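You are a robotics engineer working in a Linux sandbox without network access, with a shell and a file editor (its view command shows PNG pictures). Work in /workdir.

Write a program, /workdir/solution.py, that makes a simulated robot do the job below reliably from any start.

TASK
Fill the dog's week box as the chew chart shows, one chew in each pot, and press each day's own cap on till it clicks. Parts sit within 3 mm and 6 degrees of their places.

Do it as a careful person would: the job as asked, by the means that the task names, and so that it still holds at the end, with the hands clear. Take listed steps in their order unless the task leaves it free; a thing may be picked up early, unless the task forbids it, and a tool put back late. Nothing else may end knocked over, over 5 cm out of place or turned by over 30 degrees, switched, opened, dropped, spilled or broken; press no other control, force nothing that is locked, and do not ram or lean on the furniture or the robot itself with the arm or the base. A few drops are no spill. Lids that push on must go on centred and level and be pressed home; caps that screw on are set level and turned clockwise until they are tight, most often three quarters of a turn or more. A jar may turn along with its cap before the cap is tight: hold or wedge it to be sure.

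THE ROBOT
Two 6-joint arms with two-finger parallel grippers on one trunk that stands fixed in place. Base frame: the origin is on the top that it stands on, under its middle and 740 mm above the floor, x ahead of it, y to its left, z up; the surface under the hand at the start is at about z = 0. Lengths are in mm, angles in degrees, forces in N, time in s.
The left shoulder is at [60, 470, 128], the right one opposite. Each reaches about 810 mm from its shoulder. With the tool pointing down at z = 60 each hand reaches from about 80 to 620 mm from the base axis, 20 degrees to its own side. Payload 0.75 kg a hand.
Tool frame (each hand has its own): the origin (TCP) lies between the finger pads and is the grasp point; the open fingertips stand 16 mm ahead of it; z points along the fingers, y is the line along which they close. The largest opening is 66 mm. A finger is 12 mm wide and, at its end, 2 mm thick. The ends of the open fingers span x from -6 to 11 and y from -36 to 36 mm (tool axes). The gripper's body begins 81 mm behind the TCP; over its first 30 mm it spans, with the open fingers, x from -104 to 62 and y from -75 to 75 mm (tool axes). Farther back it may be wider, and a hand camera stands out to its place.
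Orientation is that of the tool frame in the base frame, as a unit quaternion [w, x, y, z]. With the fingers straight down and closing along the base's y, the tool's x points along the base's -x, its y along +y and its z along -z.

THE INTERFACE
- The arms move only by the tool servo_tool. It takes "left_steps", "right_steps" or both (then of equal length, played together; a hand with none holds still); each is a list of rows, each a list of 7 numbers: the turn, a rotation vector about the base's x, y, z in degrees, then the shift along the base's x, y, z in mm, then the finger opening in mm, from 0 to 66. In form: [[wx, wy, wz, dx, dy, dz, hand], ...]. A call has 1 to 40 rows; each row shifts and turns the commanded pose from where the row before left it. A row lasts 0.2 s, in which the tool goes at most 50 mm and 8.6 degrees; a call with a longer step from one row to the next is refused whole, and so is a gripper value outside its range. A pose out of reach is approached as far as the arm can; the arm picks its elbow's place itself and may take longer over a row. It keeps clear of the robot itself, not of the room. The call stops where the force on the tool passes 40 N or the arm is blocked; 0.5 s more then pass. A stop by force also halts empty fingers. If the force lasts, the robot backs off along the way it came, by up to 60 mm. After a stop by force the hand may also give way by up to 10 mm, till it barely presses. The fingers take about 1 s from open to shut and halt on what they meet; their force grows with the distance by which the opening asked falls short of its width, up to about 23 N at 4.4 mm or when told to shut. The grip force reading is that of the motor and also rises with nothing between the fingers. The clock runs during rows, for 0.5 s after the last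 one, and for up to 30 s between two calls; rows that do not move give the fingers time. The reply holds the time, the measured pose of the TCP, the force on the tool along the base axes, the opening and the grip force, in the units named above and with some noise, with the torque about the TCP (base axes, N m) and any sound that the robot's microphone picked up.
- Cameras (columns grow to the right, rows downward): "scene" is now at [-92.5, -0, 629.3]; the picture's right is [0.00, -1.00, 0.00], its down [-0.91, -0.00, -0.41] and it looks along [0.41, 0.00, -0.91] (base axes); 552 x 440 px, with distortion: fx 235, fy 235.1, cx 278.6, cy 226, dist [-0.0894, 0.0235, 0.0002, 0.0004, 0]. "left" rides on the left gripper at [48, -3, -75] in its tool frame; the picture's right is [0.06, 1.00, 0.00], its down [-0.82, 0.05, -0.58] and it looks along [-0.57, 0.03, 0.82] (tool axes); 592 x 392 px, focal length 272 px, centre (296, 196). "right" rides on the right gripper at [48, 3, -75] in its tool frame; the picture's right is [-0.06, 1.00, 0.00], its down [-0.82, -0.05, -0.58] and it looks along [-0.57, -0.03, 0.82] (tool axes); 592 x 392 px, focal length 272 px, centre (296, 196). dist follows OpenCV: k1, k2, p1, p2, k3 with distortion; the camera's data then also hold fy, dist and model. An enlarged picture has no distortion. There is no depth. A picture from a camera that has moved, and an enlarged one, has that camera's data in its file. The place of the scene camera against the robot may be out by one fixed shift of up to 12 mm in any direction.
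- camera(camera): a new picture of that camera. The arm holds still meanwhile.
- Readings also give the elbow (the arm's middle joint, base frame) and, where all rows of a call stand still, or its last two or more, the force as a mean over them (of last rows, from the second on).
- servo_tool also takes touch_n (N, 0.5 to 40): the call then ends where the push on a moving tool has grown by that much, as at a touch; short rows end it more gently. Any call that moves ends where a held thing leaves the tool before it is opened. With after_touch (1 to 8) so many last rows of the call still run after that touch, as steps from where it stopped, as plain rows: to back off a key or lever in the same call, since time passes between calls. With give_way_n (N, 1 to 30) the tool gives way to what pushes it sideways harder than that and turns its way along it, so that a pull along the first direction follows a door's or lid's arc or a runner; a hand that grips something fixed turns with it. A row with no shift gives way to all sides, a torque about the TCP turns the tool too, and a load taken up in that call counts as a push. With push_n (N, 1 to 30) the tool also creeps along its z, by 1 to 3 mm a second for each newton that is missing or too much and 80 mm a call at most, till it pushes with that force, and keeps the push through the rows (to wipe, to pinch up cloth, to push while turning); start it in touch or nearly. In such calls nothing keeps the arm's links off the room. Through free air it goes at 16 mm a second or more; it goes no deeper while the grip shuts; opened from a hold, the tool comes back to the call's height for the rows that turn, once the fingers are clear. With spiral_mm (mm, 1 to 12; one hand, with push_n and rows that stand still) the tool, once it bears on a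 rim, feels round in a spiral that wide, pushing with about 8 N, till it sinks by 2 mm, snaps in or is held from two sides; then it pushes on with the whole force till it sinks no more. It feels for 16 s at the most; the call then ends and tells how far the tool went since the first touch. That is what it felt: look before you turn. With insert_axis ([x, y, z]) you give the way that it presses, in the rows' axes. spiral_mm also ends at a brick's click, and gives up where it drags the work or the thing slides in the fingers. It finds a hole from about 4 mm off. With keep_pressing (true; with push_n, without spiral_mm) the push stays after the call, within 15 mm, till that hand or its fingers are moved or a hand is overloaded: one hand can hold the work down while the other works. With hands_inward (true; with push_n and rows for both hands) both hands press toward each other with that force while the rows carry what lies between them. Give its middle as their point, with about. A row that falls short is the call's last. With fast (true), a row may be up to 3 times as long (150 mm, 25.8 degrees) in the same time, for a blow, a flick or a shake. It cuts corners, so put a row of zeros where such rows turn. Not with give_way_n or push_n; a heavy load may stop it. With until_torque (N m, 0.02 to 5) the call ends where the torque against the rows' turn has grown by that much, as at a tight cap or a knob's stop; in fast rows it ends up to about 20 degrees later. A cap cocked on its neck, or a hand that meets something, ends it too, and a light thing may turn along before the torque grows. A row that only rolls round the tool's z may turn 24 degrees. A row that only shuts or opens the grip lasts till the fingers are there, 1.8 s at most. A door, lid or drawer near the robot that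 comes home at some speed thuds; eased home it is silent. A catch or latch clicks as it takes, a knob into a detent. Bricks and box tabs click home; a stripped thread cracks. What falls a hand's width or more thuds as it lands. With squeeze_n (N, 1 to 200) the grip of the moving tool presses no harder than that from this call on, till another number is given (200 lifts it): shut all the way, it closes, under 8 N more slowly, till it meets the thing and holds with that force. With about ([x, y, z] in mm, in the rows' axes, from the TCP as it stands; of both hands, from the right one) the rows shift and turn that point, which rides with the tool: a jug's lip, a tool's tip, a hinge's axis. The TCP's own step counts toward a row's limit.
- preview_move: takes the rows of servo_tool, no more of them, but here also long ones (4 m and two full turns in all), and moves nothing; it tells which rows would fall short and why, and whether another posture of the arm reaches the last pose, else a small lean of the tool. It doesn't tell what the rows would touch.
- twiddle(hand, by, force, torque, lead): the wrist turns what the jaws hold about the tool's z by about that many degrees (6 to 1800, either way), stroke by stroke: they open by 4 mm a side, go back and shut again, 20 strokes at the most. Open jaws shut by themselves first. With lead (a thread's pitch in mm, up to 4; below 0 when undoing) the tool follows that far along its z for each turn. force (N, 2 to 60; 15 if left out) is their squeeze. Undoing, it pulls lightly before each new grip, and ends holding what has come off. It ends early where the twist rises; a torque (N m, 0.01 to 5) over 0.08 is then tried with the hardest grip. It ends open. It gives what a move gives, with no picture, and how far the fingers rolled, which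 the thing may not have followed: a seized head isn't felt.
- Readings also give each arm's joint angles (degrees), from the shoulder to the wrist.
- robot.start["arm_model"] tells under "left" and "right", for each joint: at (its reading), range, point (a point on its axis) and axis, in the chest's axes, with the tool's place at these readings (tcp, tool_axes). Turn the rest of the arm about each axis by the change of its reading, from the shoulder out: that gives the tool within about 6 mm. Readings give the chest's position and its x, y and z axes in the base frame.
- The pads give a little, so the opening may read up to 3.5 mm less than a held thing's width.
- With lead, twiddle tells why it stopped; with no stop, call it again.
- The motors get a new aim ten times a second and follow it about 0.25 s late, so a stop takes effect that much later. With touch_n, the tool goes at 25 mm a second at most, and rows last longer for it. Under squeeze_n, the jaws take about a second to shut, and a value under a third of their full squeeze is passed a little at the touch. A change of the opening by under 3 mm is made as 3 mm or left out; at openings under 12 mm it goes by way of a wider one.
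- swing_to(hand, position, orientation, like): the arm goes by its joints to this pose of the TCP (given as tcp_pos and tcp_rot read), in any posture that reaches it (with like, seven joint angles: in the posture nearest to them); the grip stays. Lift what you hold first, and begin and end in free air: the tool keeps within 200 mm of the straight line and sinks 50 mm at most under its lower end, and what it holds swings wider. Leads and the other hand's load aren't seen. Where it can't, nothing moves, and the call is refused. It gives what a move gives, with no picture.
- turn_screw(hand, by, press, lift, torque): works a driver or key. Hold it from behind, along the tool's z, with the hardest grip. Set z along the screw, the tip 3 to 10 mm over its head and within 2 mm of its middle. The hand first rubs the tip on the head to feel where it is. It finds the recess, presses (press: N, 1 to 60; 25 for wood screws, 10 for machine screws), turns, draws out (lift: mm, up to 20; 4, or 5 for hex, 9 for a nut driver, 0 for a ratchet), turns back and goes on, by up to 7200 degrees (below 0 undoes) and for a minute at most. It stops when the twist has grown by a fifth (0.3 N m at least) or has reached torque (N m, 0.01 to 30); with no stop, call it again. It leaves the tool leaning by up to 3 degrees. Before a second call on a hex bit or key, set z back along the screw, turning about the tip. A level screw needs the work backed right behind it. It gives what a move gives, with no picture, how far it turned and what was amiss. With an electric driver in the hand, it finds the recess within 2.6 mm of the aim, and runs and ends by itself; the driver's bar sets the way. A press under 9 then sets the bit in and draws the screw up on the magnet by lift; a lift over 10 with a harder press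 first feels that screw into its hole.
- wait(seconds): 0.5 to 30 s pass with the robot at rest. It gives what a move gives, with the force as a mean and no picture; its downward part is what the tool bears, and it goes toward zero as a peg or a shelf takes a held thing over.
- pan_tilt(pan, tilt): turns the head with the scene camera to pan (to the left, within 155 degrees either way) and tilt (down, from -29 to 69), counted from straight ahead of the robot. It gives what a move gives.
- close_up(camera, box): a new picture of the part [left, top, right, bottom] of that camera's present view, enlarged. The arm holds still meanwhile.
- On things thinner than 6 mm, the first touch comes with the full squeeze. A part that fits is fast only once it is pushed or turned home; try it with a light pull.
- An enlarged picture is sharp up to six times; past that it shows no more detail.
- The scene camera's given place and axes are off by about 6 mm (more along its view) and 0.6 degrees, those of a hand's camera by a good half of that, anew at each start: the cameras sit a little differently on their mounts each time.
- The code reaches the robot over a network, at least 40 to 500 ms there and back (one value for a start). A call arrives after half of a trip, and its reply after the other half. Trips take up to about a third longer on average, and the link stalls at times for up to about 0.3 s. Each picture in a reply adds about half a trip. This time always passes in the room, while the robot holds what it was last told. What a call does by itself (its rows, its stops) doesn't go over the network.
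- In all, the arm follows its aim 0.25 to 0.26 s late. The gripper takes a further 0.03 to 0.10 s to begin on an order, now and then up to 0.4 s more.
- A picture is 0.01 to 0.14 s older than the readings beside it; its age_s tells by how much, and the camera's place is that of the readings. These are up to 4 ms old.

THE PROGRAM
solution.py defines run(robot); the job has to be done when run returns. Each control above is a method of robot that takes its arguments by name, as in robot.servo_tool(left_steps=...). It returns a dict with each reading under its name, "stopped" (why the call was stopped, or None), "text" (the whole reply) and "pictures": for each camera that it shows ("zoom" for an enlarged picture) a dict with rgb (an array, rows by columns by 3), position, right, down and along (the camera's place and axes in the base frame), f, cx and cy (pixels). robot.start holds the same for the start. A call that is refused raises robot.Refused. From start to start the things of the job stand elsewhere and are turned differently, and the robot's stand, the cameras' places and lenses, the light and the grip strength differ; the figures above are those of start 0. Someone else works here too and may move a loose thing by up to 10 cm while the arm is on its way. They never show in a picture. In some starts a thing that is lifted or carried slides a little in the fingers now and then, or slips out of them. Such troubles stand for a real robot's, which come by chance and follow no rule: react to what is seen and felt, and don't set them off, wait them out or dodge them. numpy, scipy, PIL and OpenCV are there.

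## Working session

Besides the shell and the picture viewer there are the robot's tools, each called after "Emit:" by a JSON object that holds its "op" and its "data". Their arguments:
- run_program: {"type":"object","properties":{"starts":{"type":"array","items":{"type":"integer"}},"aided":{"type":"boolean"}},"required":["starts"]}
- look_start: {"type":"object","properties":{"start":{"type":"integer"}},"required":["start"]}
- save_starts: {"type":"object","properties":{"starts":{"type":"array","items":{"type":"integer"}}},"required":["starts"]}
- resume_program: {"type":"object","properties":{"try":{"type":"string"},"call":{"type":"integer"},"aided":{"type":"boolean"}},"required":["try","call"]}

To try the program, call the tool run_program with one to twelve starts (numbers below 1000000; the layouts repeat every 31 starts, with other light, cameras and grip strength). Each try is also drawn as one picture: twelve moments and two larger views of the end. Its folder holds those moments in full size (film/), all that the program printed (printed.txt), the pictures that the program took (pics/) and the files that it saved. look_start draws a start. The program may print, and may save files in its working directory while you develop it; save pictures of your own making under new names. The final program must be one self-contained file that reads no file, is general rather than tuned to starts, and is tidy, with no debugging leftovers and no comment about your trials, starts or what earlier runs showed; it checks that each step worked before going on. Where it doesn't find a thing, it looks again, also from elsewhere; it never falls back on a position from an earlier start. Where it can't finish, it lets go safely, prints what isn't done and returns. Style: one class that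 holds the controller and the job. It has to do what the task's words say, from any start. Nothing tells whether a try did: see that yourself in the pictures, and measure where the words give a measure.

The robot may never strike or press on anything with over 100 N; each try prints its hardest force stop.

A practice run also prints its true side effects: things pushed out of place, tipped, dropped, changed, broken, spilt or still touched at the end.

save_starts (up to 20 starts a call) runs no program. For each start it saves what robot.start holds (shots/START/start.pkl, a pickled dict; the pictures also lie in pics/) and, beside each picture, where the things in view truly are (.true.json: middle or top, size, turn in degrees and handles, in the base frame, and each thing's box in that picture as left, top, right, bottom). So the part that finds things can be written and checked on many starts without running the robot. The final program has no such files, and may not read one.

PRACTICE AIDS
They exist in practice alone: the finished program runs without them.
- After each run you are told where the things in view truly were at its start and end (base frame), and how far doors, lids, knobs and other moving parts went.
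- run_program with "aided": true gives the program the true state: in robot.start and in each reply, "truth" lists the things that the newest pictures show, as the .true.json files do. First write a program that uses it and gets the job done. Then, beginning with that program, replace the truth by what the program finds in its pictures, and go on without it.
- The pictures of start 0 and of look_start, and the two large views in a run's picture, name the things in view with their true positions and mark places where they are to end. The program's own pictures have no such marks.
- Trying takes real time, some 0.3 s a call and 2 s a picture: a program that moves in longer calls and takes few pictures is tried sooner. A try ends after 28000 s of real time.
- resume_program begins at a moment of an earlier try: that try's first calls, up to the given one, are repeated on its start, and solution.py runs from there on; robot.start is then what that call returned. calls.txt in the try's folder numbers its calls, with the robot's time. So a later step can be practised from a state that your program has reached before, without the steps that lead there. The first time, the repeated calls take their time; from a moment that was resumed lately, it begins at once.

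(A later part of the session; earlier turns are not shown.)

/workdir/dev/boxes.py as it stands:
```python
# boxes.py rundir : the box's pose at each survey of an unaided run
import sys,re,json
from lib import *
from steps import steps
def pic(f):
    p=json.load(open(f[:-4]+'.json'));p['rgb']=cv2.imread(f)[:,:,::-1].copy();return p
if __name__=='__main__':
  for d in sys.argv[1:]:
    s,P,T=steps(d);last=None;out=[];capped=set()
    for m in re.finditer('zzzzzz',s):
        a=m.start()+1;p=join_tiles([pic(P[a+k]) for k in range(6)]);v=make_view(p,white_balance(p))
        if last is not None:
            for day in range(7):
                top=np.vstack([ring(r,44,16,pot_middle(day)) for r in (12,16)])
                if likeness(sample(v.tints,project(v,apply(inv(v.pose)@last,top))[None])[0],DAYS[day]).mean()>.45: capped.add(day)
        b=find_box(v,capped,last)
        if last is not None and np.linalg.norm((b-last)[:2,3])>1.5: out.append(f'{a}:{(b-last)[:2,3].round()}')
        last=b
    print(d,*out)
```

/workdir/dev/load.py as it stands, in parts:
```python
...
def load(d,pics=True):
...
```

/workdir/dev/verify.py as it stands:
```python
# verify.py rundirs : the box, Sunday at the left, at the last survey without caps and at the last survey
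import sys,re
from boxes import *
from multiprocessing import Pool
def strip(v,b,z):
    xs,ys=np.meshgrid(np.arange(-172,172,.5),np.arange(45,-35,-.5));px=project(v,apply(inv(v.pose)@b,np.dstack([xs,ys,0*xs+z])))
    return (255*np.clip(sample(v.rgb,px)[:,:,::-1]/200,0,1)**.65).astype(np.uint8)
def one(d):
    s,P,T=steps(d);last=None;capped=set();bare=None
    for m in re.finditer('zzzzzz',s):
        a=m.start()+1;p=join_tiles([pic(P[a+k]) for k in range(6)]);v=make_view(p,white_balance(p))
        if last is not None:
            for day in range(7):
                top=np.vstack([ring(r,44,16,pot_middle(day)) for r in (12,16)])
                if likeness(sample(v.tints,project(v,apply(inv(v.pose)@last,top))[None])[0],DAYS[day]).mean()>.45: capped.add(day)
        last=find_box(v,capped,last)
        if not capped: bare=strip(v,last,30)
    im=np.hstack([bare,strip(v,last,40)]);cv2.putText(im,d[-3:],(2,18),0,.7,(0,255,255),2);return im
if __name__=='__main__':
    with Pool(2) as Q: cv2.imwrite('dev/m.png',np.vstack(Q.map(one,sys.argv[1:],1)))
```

```bash
cd /workdir && python3 - <<'E'
import pickle,numpy as np
O=pickle.load(open('dev/inpot.pkl','rb'))
print(O[0])
by={}
for o in O:
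    d,k,day,off,tr,share,name,kind,a,b,c=o
    by.setdefault(d[-3:],[]).append((day,kind,name,np.round(off,1),round(float(np.hypot(*off)),1),round(np.degrees(a)),round(np.degrees(b)),round(np.degrees(c),1)))
for s in sorted(by):
    print(s)
    for r in sorted(by[s],key=lambda r:r[0]): print('   ',r)
E
python3 dev/verify.py runs/026_start*
```

```text
('runs/026_start224', 138, 1, array([-0.25, -5.75]), None, np.float64(0.87), 'right', 'joint', np.float64(-0.2662738056527623), np.float64(0.07770751826532858), np.float64(0.0016630975368416504))
224
    (0, 'flea', 'right', array([ 0.5, -0.8]), 0.9, -15, 5, np.float64(0.3))
    (1, 'joint', 'right', array([-0.2, -5.8]), 5.8, -15, 4, np.float64(0.1))
    (2, 'skin', 'left', array([-1.5, -2.8]), 3.1, -150, 23, np.float64(0.2))
    (3, 'joint', 'left', array([-1.2, -0.8]), 1.5, -150, 14, np.float64(-0.3))
    (4, 'joint', 'left', array([-0.2, -1.2]), 1.3, -150, 3, np.float64(-0.0))
    (5, 'skin', 'left', array([-1.2, -1. ]), 1.6, -150, 5, np.float64(0.7))
    (6, 'joint', 'left', array([-1.2, -0.8]), 1.5, -150, 4, np.float64(0.8))
225
    (0, 'flea', 'left', array([0.5, 1. ]), 1.1, 30, 4, np.float64(0.6))
    (1, 'joint', 'left', array([0.5, 0. ]), 0.5, 31, 3, np.float64(0.8))
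    (2, 'skin', 'left', array([1., 1.]), 1.4, 30, 14, np.float64(0.5))
    (3, 'joint', 'left', array([-0.5,  0. ]), 0.5, 29, 23, np.float64(0.1))
    (4, 'joint', 'right', array([-1.2, -3.5]), 3.7, 150, 4, np.float64(-0.2))
    (5, 'skin', 'right', array([-0.2,  0.8]), 0.8, 150, 4, np.float64(-1.2))
    (6, 'joint', 'right', array([0.2, 1.5]), 1.5, 150, 5, np.float64(-1.9))
226
    (0, 'flea', 'left', array([ 2. , -0.8]), 2.1, 31, 5, np.float64(0.8))
    (1, 'joint', 'left', array([0. , 1.5]), 1.5, 46, 5, np.float64(0.6))
    (2, 'skin', 'left', array([1.5, 0.8]), 1.7, 31, 13, np.float64(0.7))
    (3, 'joint', 'left', array([1.8, 1. ]), 2.0, 31, 24, np.float64(0.2))
    (4, 'joint', 'left', array([2. , 0.5]), 2.1, 32, 24, np.float64(-0.2))
    (5, 'skin', 'right', array([-2. , -0.5]), 2.1, 150, 4, np.float64(-1.6))
    (6, 'joint', 'right', array([-1.,  1.]), 1.4, 150, 5, np.float64(-2.0))
227
    (0, 'flea', 'left', array([0.2, 0.2]), 0.4, 45, 3, np.float64(0.7))
    (1, 'joint', 'left', array([1.2, 1.5]), 2.0, 45, 14, np.float64(-0.3))
    (2, 'skin', 'left', array([1., 1.]), 1.4, 31, 24, np.float64(0.8))
    (3, 'joint', 'right', array([0.5, 0. ]), 0.5, 165, 34, np.float64(-2.4))
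    (4, 'joint', 'right', array([-1.5,  1.2]), 2.0, 149, 23, np.float64(-1.6))
    (5, 'skin', 'right', array([-1.2,  0.5]), 1.3, 150, 14, np.float64(-2.2))
    (6, 'joint', 'right', array([-1. ,  1.2]), 1.6, 150, 25, np.float64(-3.5))
228
    (0, 'flea', 'left', array([-1.2, -0.2]), 1.3, 150, 3, np.float64(0.0))
    (1, 'joint', 'left', array([-2.5, -1.5]), 2.9, 151, 5, np.float64(-0.3))
    (2, 'skin', 'left', array([-1.2,  0. ]), 1.2, 150, 5, np.float64(-1.4))
    (3, 'joint', 'left', array([-2.5, -3.2]), 4.1, 149, 4, np.float64(-0.4))
    (4, 'joint', 'left', array([-1.5,  0.5]), 1.6, 150, 5, np.float64(-1.1))
    (5, 'skin', 'left', array([-2.5,  0.8]), 2.6, 134, 5, np.float64(-0.6))
    (6, 'joint', 'left', array([-1.,  0.]), 1.0, 135, 6, np.float64(-2.7))
229
    (0, 'flea', 'right', array([ 0. , -0.8]), 0.8, -45, 4, np.float64(-0.2))
    (1, 'joint', 'right', array([-1.8, -3.2]), 3.7, -30, 4, np.float64(-1.1))
    (2, 'skin', 'right', array([1., 0.]), 1.0, -30, 3, np.float64(-1.0))
    (3, 'joint', 'right', array([-0.8, -2.2]), 2.4, -30, 3, np.float64(-1.1))
    (4, 'joint', 'right', array([-0.2, -1.5]), 1.5, -30, 3, np.float64(-0.4))
    (6, 'joint', 'left', array([-0.2, -1.8]), 1.8, -136, 14, np.float64(-0.5))
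230
    (0, 'flea', 'right', array([ 1. , -1.2]), 1.6, -45, 1, np.float64(0.0))
    (1, 'joint', 'right', array([-2.8, -4. ]), 4.9, -45, 4, np.float64(-0.9))
    (2, 'skin', 'left', array([-2., -1.]), 2.2, -165, 22, np.float64(1.0))
    (3, 'joint', 'left', array([-1. , -0.8]), 1.2, -165, 13, np.float64(0.2))
    (4, 'joint', 'left', array([-1. , -1.5]), 1.8, -166, 3, np.float64(0.0))
    (5, 'skin', 'left', array([-0.8, -0.2]), 0.8, -166, 4, np.float64(0.2))
    (6, 'joint', 'left', array([-1., -2.]), 2.2, -166, 4, np.float64(0.6))
231
    (0, 'flea', 'left', array([ 4.5, -1.2]), 4.7, 31, 4, np.float64(1.1))
    (1, 'joint', 'left', array([0., 2.]), 2.0, 31, 3, np.float64(0.4))
    (2, 'skin', 'left', array([0.5, 0.5]), 0.7, 31, 3, np.float64(-0.1))
    (3, 'joint', 'left', array([1. , 1.8]), 2.0, 31, 14, np.float64(0.5))
    (4, 'joint', 'left', array([2.2, 2.8]), 3.6, 30, 22, np.float64(-0.3))
    (5, 'skin', 'right', array([-1.2,  1. ]), 1.6, 149, 15, np.float64(-1.3))
    (6, 'joint', 'right', array([-1.5,  0.5]), 1.6, 149, 16, np.float64(-2.2))
232
    (0, 'flea', 'right', array([ 0.5, -1. ]), 1.1, -29, 15, np.float64(-0.6))
    (1, 'joint', 'right', array([-1.8, -3.2]), 3.7, -30, 4, np.float64(-1.1))
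    (2, 'skin', 'left', array([-0.5, -1.5]), 1.6, -150, 22, np.float64(0.7))
    (3, 'joint', 'left', array([ 0., -2.]), 2.0, -150, 13, np.float64(-1.6))
    (4, 'joint', 'left', array([ 0.8, -2. ]), 2.1, -150, 2, np.float64(0.6))
    (5, 'skin', 'left', array([-0.8, -1.8]), 1.9, -151, 3, np.float64(-0.4))
    (6, 'joint', 'left', array([ 0.8, -2.5]), 2.6, -150, 5, np.float64(-0.8))
233
    (0, 'flea', 'left', array([2.5, 0. ]), 2.5, 30, 6, np.float64(-0.7))
    (1, 'joint', 'left', array([1.8, 0.5]), 1.8, 31, 5, np.float64(0.4))
    (2, 'skin', 'left', array([0.8, 0. ]), 0.8, 31, 4, np.float64(1.1))
    (3, 'joint', 'left', array([0.5, 0.8]), 0.9, 31, 15, np.float64(0.7))
    (4, 'joint', 'left', array([1.2, 1.2]), 1.8, 31, 24, np.float64(0.3))
    (5, 'skin', 'right', array([-1.2,  0.2]), 1.3, 150, 4, np.float64(-0.8))
    (6, 'joint', 'right', array([-0.2,  1.5]), 1.5, 150, 4, np.float64(-2.0))
234
    (0, 'flea', 'right', array([ 0.5, -0.5]), 0.7, -45, 4, np.float64(-0.7))
    (1, 'joint', 'right', array([ 0. , -0.2]), 0.2, -30, 4, np.float64(-1.2))
    (2, 'skin', 'right', array([ 1., -1.]), 1.4, -30, 4, np.float64(-0.8))
    (3, 'joint', 'left', array([-2.2, -1.2]), 2.6, -166, 22, np.float64(-0.6))
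    (4, 'joint', 'left', array([-1.5, -0.8]), 1.7, -167, 13, np.float64(0.4))
    (5, 'skin', 'left', array([-1.8, -2. ]), 2.7, -165, 3, np.float64(-0.6))
    (6, 'joint', 'left', array([-1. , -2.5]), 2.7, -166, 5, np.float64(0.8))
235
    (0, 'flea', 'left', array([ 2.5, -0.2]), 2.5, 31, 5, np.float64(0.7))
    (1, 'joint', 'left', array([1.2, 1.2]), 1.8, 30, 5, np.float64(-0.2))
    (2, 'skin', 'left', array([1.2, 1.8]), 2.2, 30, 3, np.float64(0.1))
    (3, 'joint', 'left', array([ 0.2, -1.8]), 1.8, 15, 3, np.float64(0.5))
    (4, 'joint', 'left', array([ 2., -1.]), 2.2, 15, 2, np.float64(0.9))
    (5, 'skin', 'left', array([ 1.2, -1.2]), 1.8, 16, 12, np.float64(-0.9))
    (6, 'joint', 'left', array([1.8, 1.5]), 2.3, 15, 23, np.float64(1.6))
```

```bash
cd /workdir && cat src/c_job.py | head -520
```

```text
# ---------------------------------------------------------------- the controller and the job

def require(condition, trouble):
    if not condition:
        raise RuntimeError(trouble)


def make_arm(start, name):
    model, tool = start["arm_model"][name], read_pose(start, name)
    bends = np.array([*np.array(model["point"])[[1, 3, 5]], model["tcp"]])
    arm = SimpleNamespace(name=name, side=1 if name == "left" else -1, shoulder=bends[0] + start["chest position"],
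                          links=np.linalg.norm(np.diff(bends, axis=0), axis=1))
    # The commanded pose and what each joint's command needs on top of the angle that it is to read.
    arm.command, arm.bias = pose(tool_axes(0), tool[:3, 3] + (0, 0, 6)), np.zeros(6)
    arm.drive_doubt = np.diag(np.r_[3, 3, 6, np.full(3, 0.2 * DEG), np.full(6, 0.4 * DEG)] ** 2)
    arm.offsets, arm.offset_doubt = np.zeros(8), OFFSET_DOUBT
    arm.given_mount = arm.mount = inv(tool) @ picture_pose(start["pictures"][name])
    arm.gains, arm.finger_shifts = white_balance(start["pictures"][name]), []
    arm.opening, arm.held, arm.grasp, arm.parked, arm.sighted = 66.0, None, None, False, False
    arm.failures = []
    return arm


def make_thing(kind, colour, place):
    return SimpleNamespace(kind=kind, colour=colour, pose=place, lying=False,
                           name="week box" if kind == "box" else f"{colour} {kind}")


def best_of(ways):
    """The stance that costs least."""
    return min(ways.values(), key=lambda way: way[0])[1]


def square_yaws(thing):
    """The yaws at which the fingers meet a chew's flat sides, or leave a tilted cap's slant as it is."""
    if thing.kind == "cap":
        uphill = np.arctan2(thing.pose[1, 2], thing.pose[0, 2])
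        return uphill + np.array([-15, 0, 15, 165, 180, 195]) * DEG if tilt_of(thing.pose) > 12 * DEG else []
    sides, width, corner = (2, HEIGHT, 0) if thing.lying else CHEWS[thing.colour]
    return yaw_of(thing.pose) + np.arange(sides) * 2 * np.pi / sides if corner < width / 2 else []


def upright_lean(arm):
    """The tool's lean at which the held thing is upright."""
    return np.arctan2(-arm.grasp[0, 2], -arm.grasp[2, 2])


def between_fingers(grasp):
    """A cap's pose in the tool's frame as the fingers leave it: centred, and tilted only about the closing line."""
    axes = rot_y(np.arctan2(grasp[0, 2], grasp[2, 2]))
    middle = np.array([0, 0, HEIGHT / 2])
    return pose(axes, apply(grasp, middle) * (1, 0, 1) - axes @ middle)


class WeekBoxJob:
    """Surveys the table, does one step with the hand camera's help, and surveys again.

    A step that does not work raises RuntimeError; the hand then lets go safely and the step is planned anew.
    """

    def __init__(self, robot):
        self.robot = robot
        self.arms = [make_arm(robot.start, name) for name in ("left", "right")]
        self.pan = self.box = self.chart = self.dish = self.bare_box = None
        self.menu, self.loose = [None] * 7, []
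        self.filled, self.occupied, self.capped, self.clicked = set(), set(), set(), set()
        self.clicks = 0
        self.note(robot.start)

    # ------------------------------------------------------------ moving the soft joints

    def note(self, reply):
        self.reply = reply
        self.clicks += "snap" in str(reply.get("heard"))
        for arm in self.arms:
            arm.q = inverse(arm, read_pose(reply, arm.name))
            arm.width = reply[arm.name + "_gripper_width"]

    def send(self, arm, aims, **options):
        """Command these joint angles, one after the other."""
        rows = []
        for aim in aims:
            tool = forward(arm, aim)
            turn = turn_of(tool[:3, :3] @ arm.command[:3, :3].T) / DEG
            shift = tool[:3, 3] - arm.command[:3, 3]
            count = int(max(np.linalg.norm(turn) / 8.4, np.linalg.norm(shift) / 49)) + 1
            rows += [[*map(float, turn / count), *map(float, shift / count), float(arm.opening)]] * count
            arm.command = tool
        arm.parked = False
        for first in range(0, len(rows), 40):
            self.note(self.robot.servo_tool(**{arm.name + "_steps": rows[first:first + 40]}, **options))
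            if self.reply["stopped"]:
                arm.command = forward(arm, arm.q)
                arm.drive_doubt = arm.drive_doubt + np.diag(np.r_[np.full(3, 4), np.full(3, DEG), np.zeros(6)] ** 2)
                break

    def aim(self, arm, q, way=0):
        """The command that brings the joints to q when they come this way; with no way it keeps them there."""
        return q + sag(q) + arm.bias + way * FRICTION

    def learn(self, arm, aim, way, doubt, travel):
        """Learn, from where the joints have come to rest, where the command lies and what they need."""
        drift = (0.02 * DEG) ** 2 + (0.0006 * travel) ** 2
        arm.drive_doubt = arm.drive_doubt + np.diag(np.r_[np.zeros(6), np.full(6, drift)])
        slopes = np.c_[-np.linalg.inv(point_slopes(arm, aim)), np.eye(6)]
        gain = arm.drive_doubt @ slopes.T @ np.linalg.inv(slopes @ arm.drive_doubt @ slopes.T + np.diag(doubt ** 2))
        step = gain @ (aim - self.aim(arm, arm.q, way))
        arm.drive_doubt = arm.drive_doubt - gain @ slopes @ arm.drive_doubt
        arm.command = pose(rot(step[3:6]) @ arm.command[:3, :3], arm.command[:3, 3] + step[:3])
        arm.bias = arm.bias + step[6:]

    def follow(self, arm, path, learn=True):
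        """Go through these joint readings and come to rest at the last."""
        way, aims, start = np.zeros(6), [], arm.q
        for before, q in zip([start, *path], path):
            way = np.where(np.abs(q - before) > 0.01 * DEG, np.sign(q - before), way)
            if not aims:
                aims.append(self.aim(arm, before, 0.8 * way))
            aims.append(self.aim(arm, q, way))
        self.send(arm, aims + aims[-1:] * 4 + [self.aim(arm, path[-1])])
        travel = np.abs(path[-1] - start).sum()
        drift = (0.02 * DEG) ** 2 + min(0.004 * travel, 0.2 * DEG) ** 2
        arm.offset_doubt = arm.offset_doubt + np.diag(np.r_[np.full(6, drift), 0, 0])
        require(not self.reply["stopped"], f"the {arm.name} arm stopped: {self.reply['stopped']}")
        if learn:
            crept = np.sign(arm.q - start) * (np.abs(arm.q - start) > 0.08 * DEG)
            doubt = np.where(way, SCATTER, np.where(crept, 1.5 * SCATTER, 2 * FRICTION + DEG))
            self.learn(arm, aims[-1], np.where(way, way, crept), doubt, travel)

    def tool(self, arm, q=None):
        """Where the tool truly is, now or at these readings."""
        return pose(place=(*arm.offsets[6:], 0)) @ forward(arm, (arm.q if q is None else q) + arm.offsets[:6])

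    def joints(self, arm, tool):
        """The readings at which the tool truly has this pose."""
        return inverse(arm, pose(place=(*-arm.offsets[6:], 0)) @ tool) - arm.offsets[:6]

    def slopes(self, arm, point):
        return point_slopes(arm, arm.q + arm.offsets[:6], point)

    def move(self, arm, last):
        """Go to these readings along a straight line, slowing toward its end."""
        ends = [forward(arm, q)[:3, 3] for q in (arm.q, last)]
        count = int(max(np.linalg.norm(ends[1] - ends[0]) / 20, np.abs(last - arm.q).max() / (6 * DEG))) + 1
        shares = np.r_[np.arange(1, count), count - 0.4, count - 0.1, count] / count
        self.follow(arm, [inverse(arm, pose(forward(arm, arm.q + share * (last - arm.q))[:3, :3],
                                            ends[0] + share * (ends[1] - ends[0]))) for share in shares])

    def lift(self, arm, height, learn=True):
        """Raise or lower the hand by the shoulder alone, while friction holds all other joints still."""
        turn = height / self.slopes(arm, GRIP)[2, 1]
        shares = np.linspace(0, 1, int(abs(turn) / (0.6 * DEG)) + 2)[1:]
        self.follow(arm, [arm.q + np.eye(6)[1] * share * turn for share in shares], learn)

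    def rise(self, arm, z):
        """Take the grip point straight up to z, or by the shoulder where the arm is stretched."""
        height = z - apply(self.tool(arm), GRIP)[2]
        if height > 8 and arm.q[2] < 60 * DEG:
            self.lift(arm, height)
        elif height > 8:
            self.move(arm, self.joints(arm, pose(place=(0, 0, height)) @ self.tool(arm)))

    def hover(self, arm, goal, height):
        """Go to where the shoulder alone can lower the tool to the goal."""
        q = self.joints(arm, goal)
        self.move(arm, q - np.eye(6)[1] * height / np.hypot(*(goal[:3, 3] - arm.shoulder)[:2]))

    def line_up(self, arm, point, target, tolerance):
        """Steer a point of the tool over a target, for the shoulder to lower it; returns how far it has to go.

        point and target are asked anew after each correction, so they may look again.
        """
        for tries_left in range(6, -1, -1):
            goal, held = target(), point()
            q = arm.q.copy()
            for _ in range(2):
                slopes = point_slopes(arm, q + arm.offsets[:6], held)[:3]
                q[1] += (goal - apply(self.tool(arm, q), held))[2] / slopes[2, 1]
            miss = goal - apply(self.tool(arm, q), held)
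            _log('line_up', miss[:2])  # DEV
            if np.linalg.norm(miss) < tolerance * (1 if tries_left > 2 else 1.5) or not tries_left:
                require(np.linalg.norm(miss) < 3 * tolerance, f"the {arm.name} hand does not get to its place")
                return apply(self.tool(arm), held)[2] - goal[2]
            joints = [0, 1, 2] if np.linalg.norm(miss) > 3 else [1, 3, 4] if np.sin(q[4]) > 0.5 else [0, 1, 4]
            q[joints] += np.linalg.solve(slopes[:, joints], miss)
            self.follow(arm, [np.r_[q[0], arm.q[1], q[2:]]])

    def lower(self, arm, point, z, learn=True):
        """Bring a point of the tool to the height z by the shoulder."""
        for _ in range(3):
            height = z - apply(self.tool(arm), point)[2]
            if abs(height) < 1.2:
                break
            self.lift(arm, height, learn)

    def push(self, arm, point, force):
        """Press straight down with this force at a point of the tool."""
        torques = self.slopes(arm, point)[2] * -force
        aim = self.aim(arm, arm.q, np.tanh(torques / STIFFNESS / FRICTION * 4))
        first = inverse(arm, arm.command)
        self.send(arm, [first + share * (aim + torques / STIFFNESS - first) for share in (0.33, 0.67, 1, 1, 1)])

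    def relax(self, arm):
        self.send(arm, [self.aim(arm, arm.q)] * 2)

    def grip(self, arm, opening, **options):
        arm.opening = float(np.clip(opening, 0, 66))
        self.send(arm, [inverse(arm, arm.command)] * 2, **options)

    # ------------------------------------------------------------ seeing with the hand's camera

    def hand_view(self, arm, points=None):
        """A picture from the hand, enlarged round these world points, with the camera's true pose."""
        if points is None:
            picture = self.robot.camera(camera=arm.name)["pictures"][arm.name]
        else:
            plain = make_view(self.robot.start["pictures"][arm.name], arm.gains)
            pixels = project(plain, apply(inv(self.tool(arm) @ arm.mount), points))
            half = np.minimum(max(np.ptp(pixels, axis=0) / plain.size) * plain.size / 2 + (18, 12), plain.size / 2)
            middle = np.clip((pixels.max(0) + pixels.min(0)) / 2, half, plain.size - half)
            box = [int(edge) for edge in np.r_[middle - half, middle + half]]
            picture = self.robot.close_up(camera=arm.name, box=box)["pictures"]["zoom"]
        view = make_view(picture, arm.gains)
        if points is None and not arm.held and arm.width > 20:
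            self.find_mount(arm, view)
        view.pose = self.tool(arm) @ arm.mount
        view.covers = [apply(inv(arm.mount), shape) for side in (-1, 1) for shape in finger_shapes(side, arm.width - 1)]
        return view

    def find_mount(self, arm, view):
        """Refine where the camera sits against the fingertips that it sees."""
        arm.finger_shifts = arm.finger_shifts[-20:] + [find_fingers(view, inv(arm.given_mount), arm.width)]
        shifts, trust = (np.array(column) for column in zip(*arm.finger_shifts))
        agree = trust / (1 + ((shifts[:, None] - shifts) ** 2).sum(2)) ** 2
        weights = agree[(agree.sum(1) * trust ** 0.5).argmax()]
        middle = weights @ shifts / weights.sum()
        weights = trust / (1 + ((shifts - middle) ** 2).sum(1) / 2) ** 2
        arm.mount = arm.given_mount @ pose(place=-weights @ shifts / weights.sum())

    def parts(self, thing, placing=None):
        if thing.kind == "box":
            return box_parts(inv(placing)[:3, 3], self.capped)
        return [(loose_shape(thing), thing.colour)]

    def step_slopes(self, arm, place):
        """How the step by which a thing is seen off its pose changes with the arm's offsets."""
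        slopes = np.c_[self.slopes(arm, apply(inv(self.tool(arm)), place[:3, 3])), np.eye(6)[:, :2]]
        return -np.kron(np.eye(2), place[:3, :3].T) @ slopes

    def sight(self, arm):
        """Find the arm's offsets roughly, by laying all known things at once on a picture from the hand."""
        view, frame = self.hand_view(arm), level_pose(self.tool(arm))
        groups = [] if self.dish is None else [(self.dish, [(rounded(DISH_HALF, 12, DISH_TOP), "grey")])]
        groups += [(thing.pose, self.parts(thing, inv(view.pose) @ thing.pose)) for thing in [self.box] + self.loose]
        parts = [(apply(inv(frame) @ place, points), colour) for place, group in groups for points, colour in group]
        slopes = self.step_slopes(arm, frame)
        spread = slopes @ OFFSET_DOUBT @ slopes.T + np.diag(np.r_[3, 3, 3, np.full(3, 1.5 * DEG)] ** 2)
        gain = OFFSET_DOUBT @ slopes.T @ np.linalg.inv(spread)
        arm.offsets = arm.offsets + gain @ best_step(view, parts, inv(view.pose) @ frame, view.covers, spread)
        arm.offset_doubt, arm.sighted = OFFSET_DOUBT - 0.7 * gain @ spread @ gain.T, True
        _log('sighted', arm.name, arm.offsets[:6] / DEG, arm.offsets[6:])  # DEV

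    def fit_standing(self, arm, thing, view, reach):
        """Fit a thing that stands level in a hand's view, up to reach from where it is expected."""
        covers = view.covers + ([apply(inv(arm.mount) @ arm.grasp, loose_shape(arm.held))] if arm.held else [])
        expected = placing = inv(view.pose) @ thing.pose
        parts, slopes = self.parts(thing, placing), self.step_slopes(arm, thing.pose)
        own = np.r_[np.full(2, 6 if reach > 5 else 1.5), 0.2, 0.1 * DEG, 0.1 * DEG, (1.5 if reach else 0.3) * DEG]
        if reach and thing.kind == "box":
            spread = slopes @ arm.offset_doubt @ slopes.T + np.diag(own ** 2)
            placing = placing @ small_pose(best_step(view, parts, placing, covers, spread))
        elif reach:
            placing = best_shift(view, parts, placing, covers, reach, [0])
        if reach and thing.kind == "chew":
            sides = 2 if thing.lying else CHEWS[thing.colour][0]
            placing = best_shift(view, parts, placing, covers, 3, np.arange(-180, 180, 30) / sides * DEG)
            turn = pose(rot_z(yaw_of(inv(expected) @ placing)))
            expected, slopes, own[5] = expected @ turn, self.step_slopes(arm, thing.pose @ turn), 10 * DEG
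        spread = slopes @ arm.offset_doubt @ slopes.T + np.diag(own ** 2)
        fit = fit_outline(view, parts, placing, expected, spread, covers, (10, 6, 4, 3) if reach else (6, 4, 3))
        step = step_of(inv(expected) @ fit.placing)
        return SimpleNamespace(**vars(fit), step=step, slopes=slopes, spread=spread, thing=thing)

    def locate(self, arm, thing, view, reach=0.0):
        """Find a standing thing in a hand's view; this refines both its place and the arm's offsets."""
        fit = self.fit_standing(arm, thing, view, reach)
        if thing.kind == "chew" and fit.share < 0.8:
            toppled = self.fit_standing(arm, SimpleNamespace(**{**vars(thing), "lying": not thing.lying}), view, reach)
            fit = toppled if toppled.share > fit.share + 0.12 else fit
        if fit.share < 0.5:
            return False
        gain = arm.offset_doubt @ fit.slopes.T @ np.linalg.inv(fit.spread)
        arm.offsets = arm.offsets + gain @ fit.step
        spread_left = np.linalg.inv(np.linalg.inv(fit.spread) + fit.weight)
        arm.offset_doubt = arm.offset_doubt - gain @ (fit.spread - spread_left) @ gain.T
        view.pose = self.tool(arm) @ arm.mount
        thing.pose, thing.lying = level_pose(view.pose @ fit.placing, thing.pose[2, 3]), fit.thing.lying
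        return True

    def locate_tilted(self, thing, view):
        """Fit a cap that need not stand level in a hand's view."""
        fit = find_cap(view, thing.colour, inv(view.pose) @ thing.pose)
        if fit.found:
            thing.pose = view.pose @ fit.placing
            thing.pose[2, 3] = max(thing.pose[2, 3] - 1, CAP_RADIUS * np.sin(tilt_of(thing.pose)))
            _log('tilted', thing.pose[:3, 3], tilt_of(thing.pose) / DEG, fit.score)  # DEV
        return fit.found

    def locate_held(self, arm, view):
        """Fit the held thing in a hand's view; this refines how it sits between the fingers."""
        if arm.held.kind == "cap":
            fit = fit_cap(view, arm.held.colour, inv(arm.mount) @ between_fingers(arm.grasp), (3.5, 0.8, 3.5), (1.2, 4))
            fit = fit if fit.found else find_cap(view, arm.held.colour, fit.placing)
            arm.grasp = arm.mount @ fit.placing if fit.found else arm.grasp
            return fit.found
        expected, parts = inv(arm.mount) @ arm.grasp, self.parts(arm.held)
        spread = np.diag(np.r_[2, 2, 1.5, 1.5 * DEG, 1.5 * DEG, 5 * DEG] ** 2)
        fit = fit_outline(view, parts, expected, expected, spread, view.covers, (10, 6, 4, 3))
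        if fit.share < 0.7:
            slid = best_shift(view, parts, expected, view.covers, 10, (0,))
            again = fit_outline(view, parts, slid, expected, spread * 9, view.covers, (16, 10, 6, 4, 3))
            fit = again if again.share > fit.share + 0.1 else fit
        if fit.share > 0.5:
            arm.grasp = arm.mount @ fit.placing
        return fit.share > 0.5

    def holds(self, arm):
        least, most = HOLDS[arm.held.kind].widths
        return least < arm.width < most

    def look(self, arm, thing, reach=0.0, enlarged=False):
        """Find a thing, and what the hand holds, in a new picture from the hand."""
        around = ring(32 if thing.kind == "cap" else 21, 8, 12) + thing.pose[:3, 3]
        view = self.hand_view(arm, around if enlarged else None)
        if arm.held:
            require(self.holds(arm), f"the {arm.held.name} has left the fingers")
            if arm.held.kind == "cap":
                require(self.locate_held(arm, view), f"the {arm.held.name} sits askew in the fingers")
            elif (self.tool(arm) @ arm.grasp)[2, 3] > POT_TOP + 1:  # Any lower, the pot hides the chew's foot.
                self.locate_held(arm, view)
        standing = thing.kind != "cap" or thing.pose[2, 3] <= DISH_FLOOR and tilt_of(thing.pose) < DEG
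        found = standing and (self.locate(arm, thing, view, reach) or reach < 10 and self.locate(arm, thing, view, 10))
        arm.sighted = found or thing.kind == "cap" and self.locate_tilted(thing, view)
        require(arm.sighted, f"the {thing.name} is not where it was")
        return view

    def chew_in_pot(self, view, day):
        return chew_shown(view, apply(self.box.pose, np.vstack([ring(r, 29, 12, pot_middle(day)) for r in (2, 5, 8)])))

    def cap_is_seated(self, view, day):
        """Whether the day's cap lies level and centred on its pot."""
        expected = inv(view.pose) @ self.box.pose @ pose(place=pot_middle(day, CAP_SEAT + 2))
        fit = fit_cap(view, DAYS[day], expected, (3.5, 3.5, 3), (4, 4))
        fit = fit if fit.found else find_cap(view, DAYS[day], expected)
        require(fit.found, f"the {DAYS[day]} cap is not on its pot")
        off = inv(expected) @ fit.placing
        _log('seat', day, off[:3, 3], tilt_of(off) / DEG, fit.found)  # DEV
        return np.hypot(*off[:2, 3]) < 2.2 and off[2, 3] < 4 and tilt_of(off) < 5 * DEG

    # ------------------------------------------------------------ seeing with the scene camera

    def scene_view(self, pan):
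        if pan != self.pan:
            self.note(self.robot.pan_tilt(pan=pan, tilt=60))
            self.pan, self.bare_box = pan, None
        tiles = [self.robot.close_up(camera="scene", box=[left, top, left + 240, top + 200])["pictures"]["zoom"]
                 for top in (16, 200) for left in (0, 156, 312)]
        picture = join_tiles(tiles)
        return make_view(picture, white_balance(picture))

    def survey(self):
        """Find the box, the chart, the dish and the loose caps and chews, with both arms out of the way."""
        for arm in self.arms:
            self.park(arm)
        for pan in (0, 25, -25):
            view = self.scene_view(pan)
            box = find_box(view, self.capped, self.box and self.box.pose)
            if box is not None:
                view.pose[2, 3] -= box[2, 3]
                box = level_pose(box)
            chart = find_chart(view)
            self.chart = self.chart if chart is None else chart
            if chart is not None:
                self.menu = [known or read for known, read in zip(self.menu, read_chart(view, chart))]
            if box is not None and all(self.menu):
                break
        require(box is not None, "the week box is not to be seen")
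        require(self.chart is not None, "the chew chart is not to be seen")
        self.box = make_thing("box", "wood", box)
        self.capped = {day for day in range(7) if self.cap_on_pot(view, day)}
        self.occupied = {day for day in set(range(7)) - self.capped if self.chew_in_pot(view, day)}
        above = self.table_top(view)
        dish = find_dish(above)
        self.dish = self.dish if dish is None else dish
        self.loose = []
        self.collect(above)
        self.capped |= {day for day in self.clicked if DAYS[day] in self.missing()}
        self.clicked &= self.capped
        on_box = from_above(view, box @ pose(place=(0, 0, 28)), np.array(BOARD_HALF) + 30, [])
        if not self.missing():
            self.bare_box = on_box
        elif self.bare_box:
            self.collect(news(on_box, self.bare_box))
        _surveyed(self, view)  # DEV

    def table_top(self, view):
        """A view laid on the table, without the box and the chart."""
        box = np.vstack([points for points, _ in box_parts(np.zeros(3), self.capped)]) * (1.02, 1.08, 1)
        covers = [apply(self.box.pose, box), apply(self.chart, chart_parts()[0][0])]
        return on_mat(from_above(view, pose(place=(360, -20, 10)), (400, 640),
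                                 [apply(inv(view.pose), points) for points in covers] + view.covers))

    def missing(self):
        """How many things of each colour are still needed and have not been found."""
        wanted = Counter(DAYS[day] for day in range(7) if day not in self.capped)
        wanted.update(self.menu[day] for day in range(7) if day not in self.filled and self.menu[day])
        return wanted - Counter(thing.colour for thing in self.loose)

    def collect(self, above):
        """Add the missing things that a view from above shows to the loose ones."""
        for colour, count in sorted(self.missing().items(), key=lambda item: (item[0] in CHEWS, item[0] == "joint")):
            kind = "chew" if colour in CHEWS else "cap"
            spots = [spot for spot in find_spots(above, colour) if not self.explained(spot, kind)]
            for spot in spots[:count]:
                self.loose.append(make_thing(kind, colour, pose(place=(*spot[:2], self.floor(spot, kind)))))

    def search(self, colour):
        """Look for a missing thing from the hands, one part of the table after the other."""
        for arm in self.arms:
            self.park(self.arms[arm is self.arms[0]])
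            for bearing in np.array([-10, -50, -85]) * arm.side * DEG:
                ways = self.stances(arm, arm.shoulder + rot_z(bearing) @ (340, 0, 40), arm.width, self.obstacles(arm))
                if ways and colour in self.missing():
                    self.travel(arm, best_of(ways))
                    self.collect(self.table_top(self.hand_view(arm)))

    def cap_on_pot(self, view, day):
        top = np.vstack([ring(r, CAP_SEAT + HEIGHT, 16, pot_middle(day)) for r in (12, 16)])
        tints = sample(view.tints, project(view, apply(inv(view.pose) @ self.box.pose, top))[None])[0]
        return likeness(tints, DAYS[day]).mean() > 0.45

    def explained(self, spot, kind):
        """Whether a spot of colour belongs to a thing already found, or is a chew in a pot."""
        places = [(thing.pose[:3, 3], 30 if thing.kind == "cap" else 14) for thing in self.loose]
        places += [(apply(self.box.pose, pot_middle(day)), POT_BORE) for day in range(7) if kind == "chew"]
        return any(np.hypot(*(spot - place)[:2]) < reach for place, reach in places)

    def on_dish(self, place):
        return self.dish is not None and (np.abs(apply(inv(self.dish), place)[:2]) < DISH_HALF).all()

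    def floor(self, place, kind):
        """The height at which a thing's foot is to be expected at this place."""
        if (np.abs(apply(inv(self.box.pose), place)[:2]) < np.array(BOARD_HALF) + (10 if kind == "cap" else 2)).all():
            return CAP_SEAT + 4 if kind == "cap" else BOARD_TOP
        return DISH_FLOOR if self.on_dish(place) else 0.0

    # ------------------------------------------------------------ planning

    def obstacles(self, arm, target=None, pot=None):
        """All that the hand has to keep off when it works on the target thing or on a day's pot."""
        shift = np.r_[arm.offsets[6:], 0]
        found = [post(shift, 53, 60, 6), post(shift - (20, 0, 0), 28, 600, 8), post(shift, 2000, -8, 1)]
        for other in self.arms:
            found += [post(other.shoulder + shift, 116, 60, 8), post(other.shoulder + shift, 72, 170, 8)]
        if self.chart is not None:
            slope, half = 1 / np.tan(CHART_LEAN), (CHART_SIZE[0] / 2, CHART_DEPTH / 2)
            found.append(block(self.chart @ pose(place=(0, half[1], 0)), half, 5, 2 + half[1] * slope, 8, slope))
        return np.array(found + self.low_things(target, pot))

    def low_things(self, target=None, pot=None):
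        found = [post(thing.pose[:3, 3], CAP_RADIUS if thing.kind == "cap" else 10, thing.pose[2, 3] + HEIGHT, 3)
                 for thing in self.loose if thing is not target]
        if target and self.on_dish(target.pose[:3, 3]):
            for way in np.array([(1, 0), (-1, 0), (0, 1), (0, -1)]):
                rim = self.dish @ pose(place=(*way * (np.array(DISH_HALF) - 2.5), 0))
                found.append(block(rim, np.where(way, 2.5, DISH_HALF), 2, DISH_TOP, 2))
        elif self.dish is not None:
            found.append(block(self.dish, DISH_HALF, 10, DISH_TOP, 3))
        if self.box:
            found.append(block(self.box.pose, BOARD_HALF, 4, BOARD_TOP, 3))
            for day in range(7):
                radius, top = (CAP_RADIUS, CAP_SEAT + HEIGHT + 1) if day in self.capped else (POT_RADIUS, POT_TOP)
                found += [] if day == pot else [post(apply(self.box.pose, pot_middle(day)), radius, top, 2)]
        return found

    def effort(self, arm, stance, opening, obstacles):
        """How near a stance comes to obstacles and to the ends of the joints' ranges."""
        tool = stance_pose(stance)
        q = self.joints(arm, tool)
        strain = np.exp(np.minimum(np.maximum(JOINT_RANGE[0] - q, q - JOINT_RANGE[1]) / JOINT_MARGIN, 5)).sum()
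        if strain > 3:
            return TOO_TIGHT * strain
        room = np.maximum(*gaps(apply(tool, hand_points(round(opening))), obstacles)).min(1) / obstacles[:, 8]
        return TOO_TIGHT * (strain + np.exp(-max(room.min(), -5)))

    def stances(self, arm, place, opening, obstacles, yaws=YAWS, leans=LEANS):
        """For each lean that works, the cost and stance of the best way to have the grip point at a place."""
        bearing, best = np.arctan2(*(place - arm.shoulder)[1::-1]), {}
        failed_yaws = np.array([stance[3] for stance in arm.failures if np.hypot(*(stance[:2] - place[:2])) < 25])
        for lean in leans:
            for roll in wrap(np.asarray(yaws) - bearing):
                stance = np.r_[place, bearing + roll, lean]
                effort = self.effort(arm, stance, opening, obstacles)
                if effort < TOO_TIGHT:
                    effort = max(effort, self.effort(arm, at_height(stance, CARRY_HEIGHT), opening, obstacles))
                shunned = (0.3 + 0.7 * (np.abs(wrap(failed_yaws - stance[3])) < 40 * DEG)).sum()
                cost = effort + shunned + (lean / (24 * DEG)) ** 2 + 0.15 * roll ** 2
                if effort < TOO_TIGHT and cost < best.get(lean, (np.inf,))[0]:
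                    best[lean] = (cost, stance)
        return best

    def grips(self, arm, thing, place=None, **choices):
        """The ways to hold a thing, where it stands or with its foot at another place."""
        hold = HOLDS[thing.kind]
        point = apply(thing.pose if place is None else pose(place=place), (0, 0, hold.height))
        return self.stances(arm, point, hold.opening, self.obstacles(arm, thing), **choices)

    def pot_stances(self, arm, day, z, opening, thing=None):
        place = apply(self.box.pose, pot_middle(day, z))
        return self.stances(arm, place, opening, self.obstacles(arm, thing, day), YAWS + yaw_of(self.box.pose))
```

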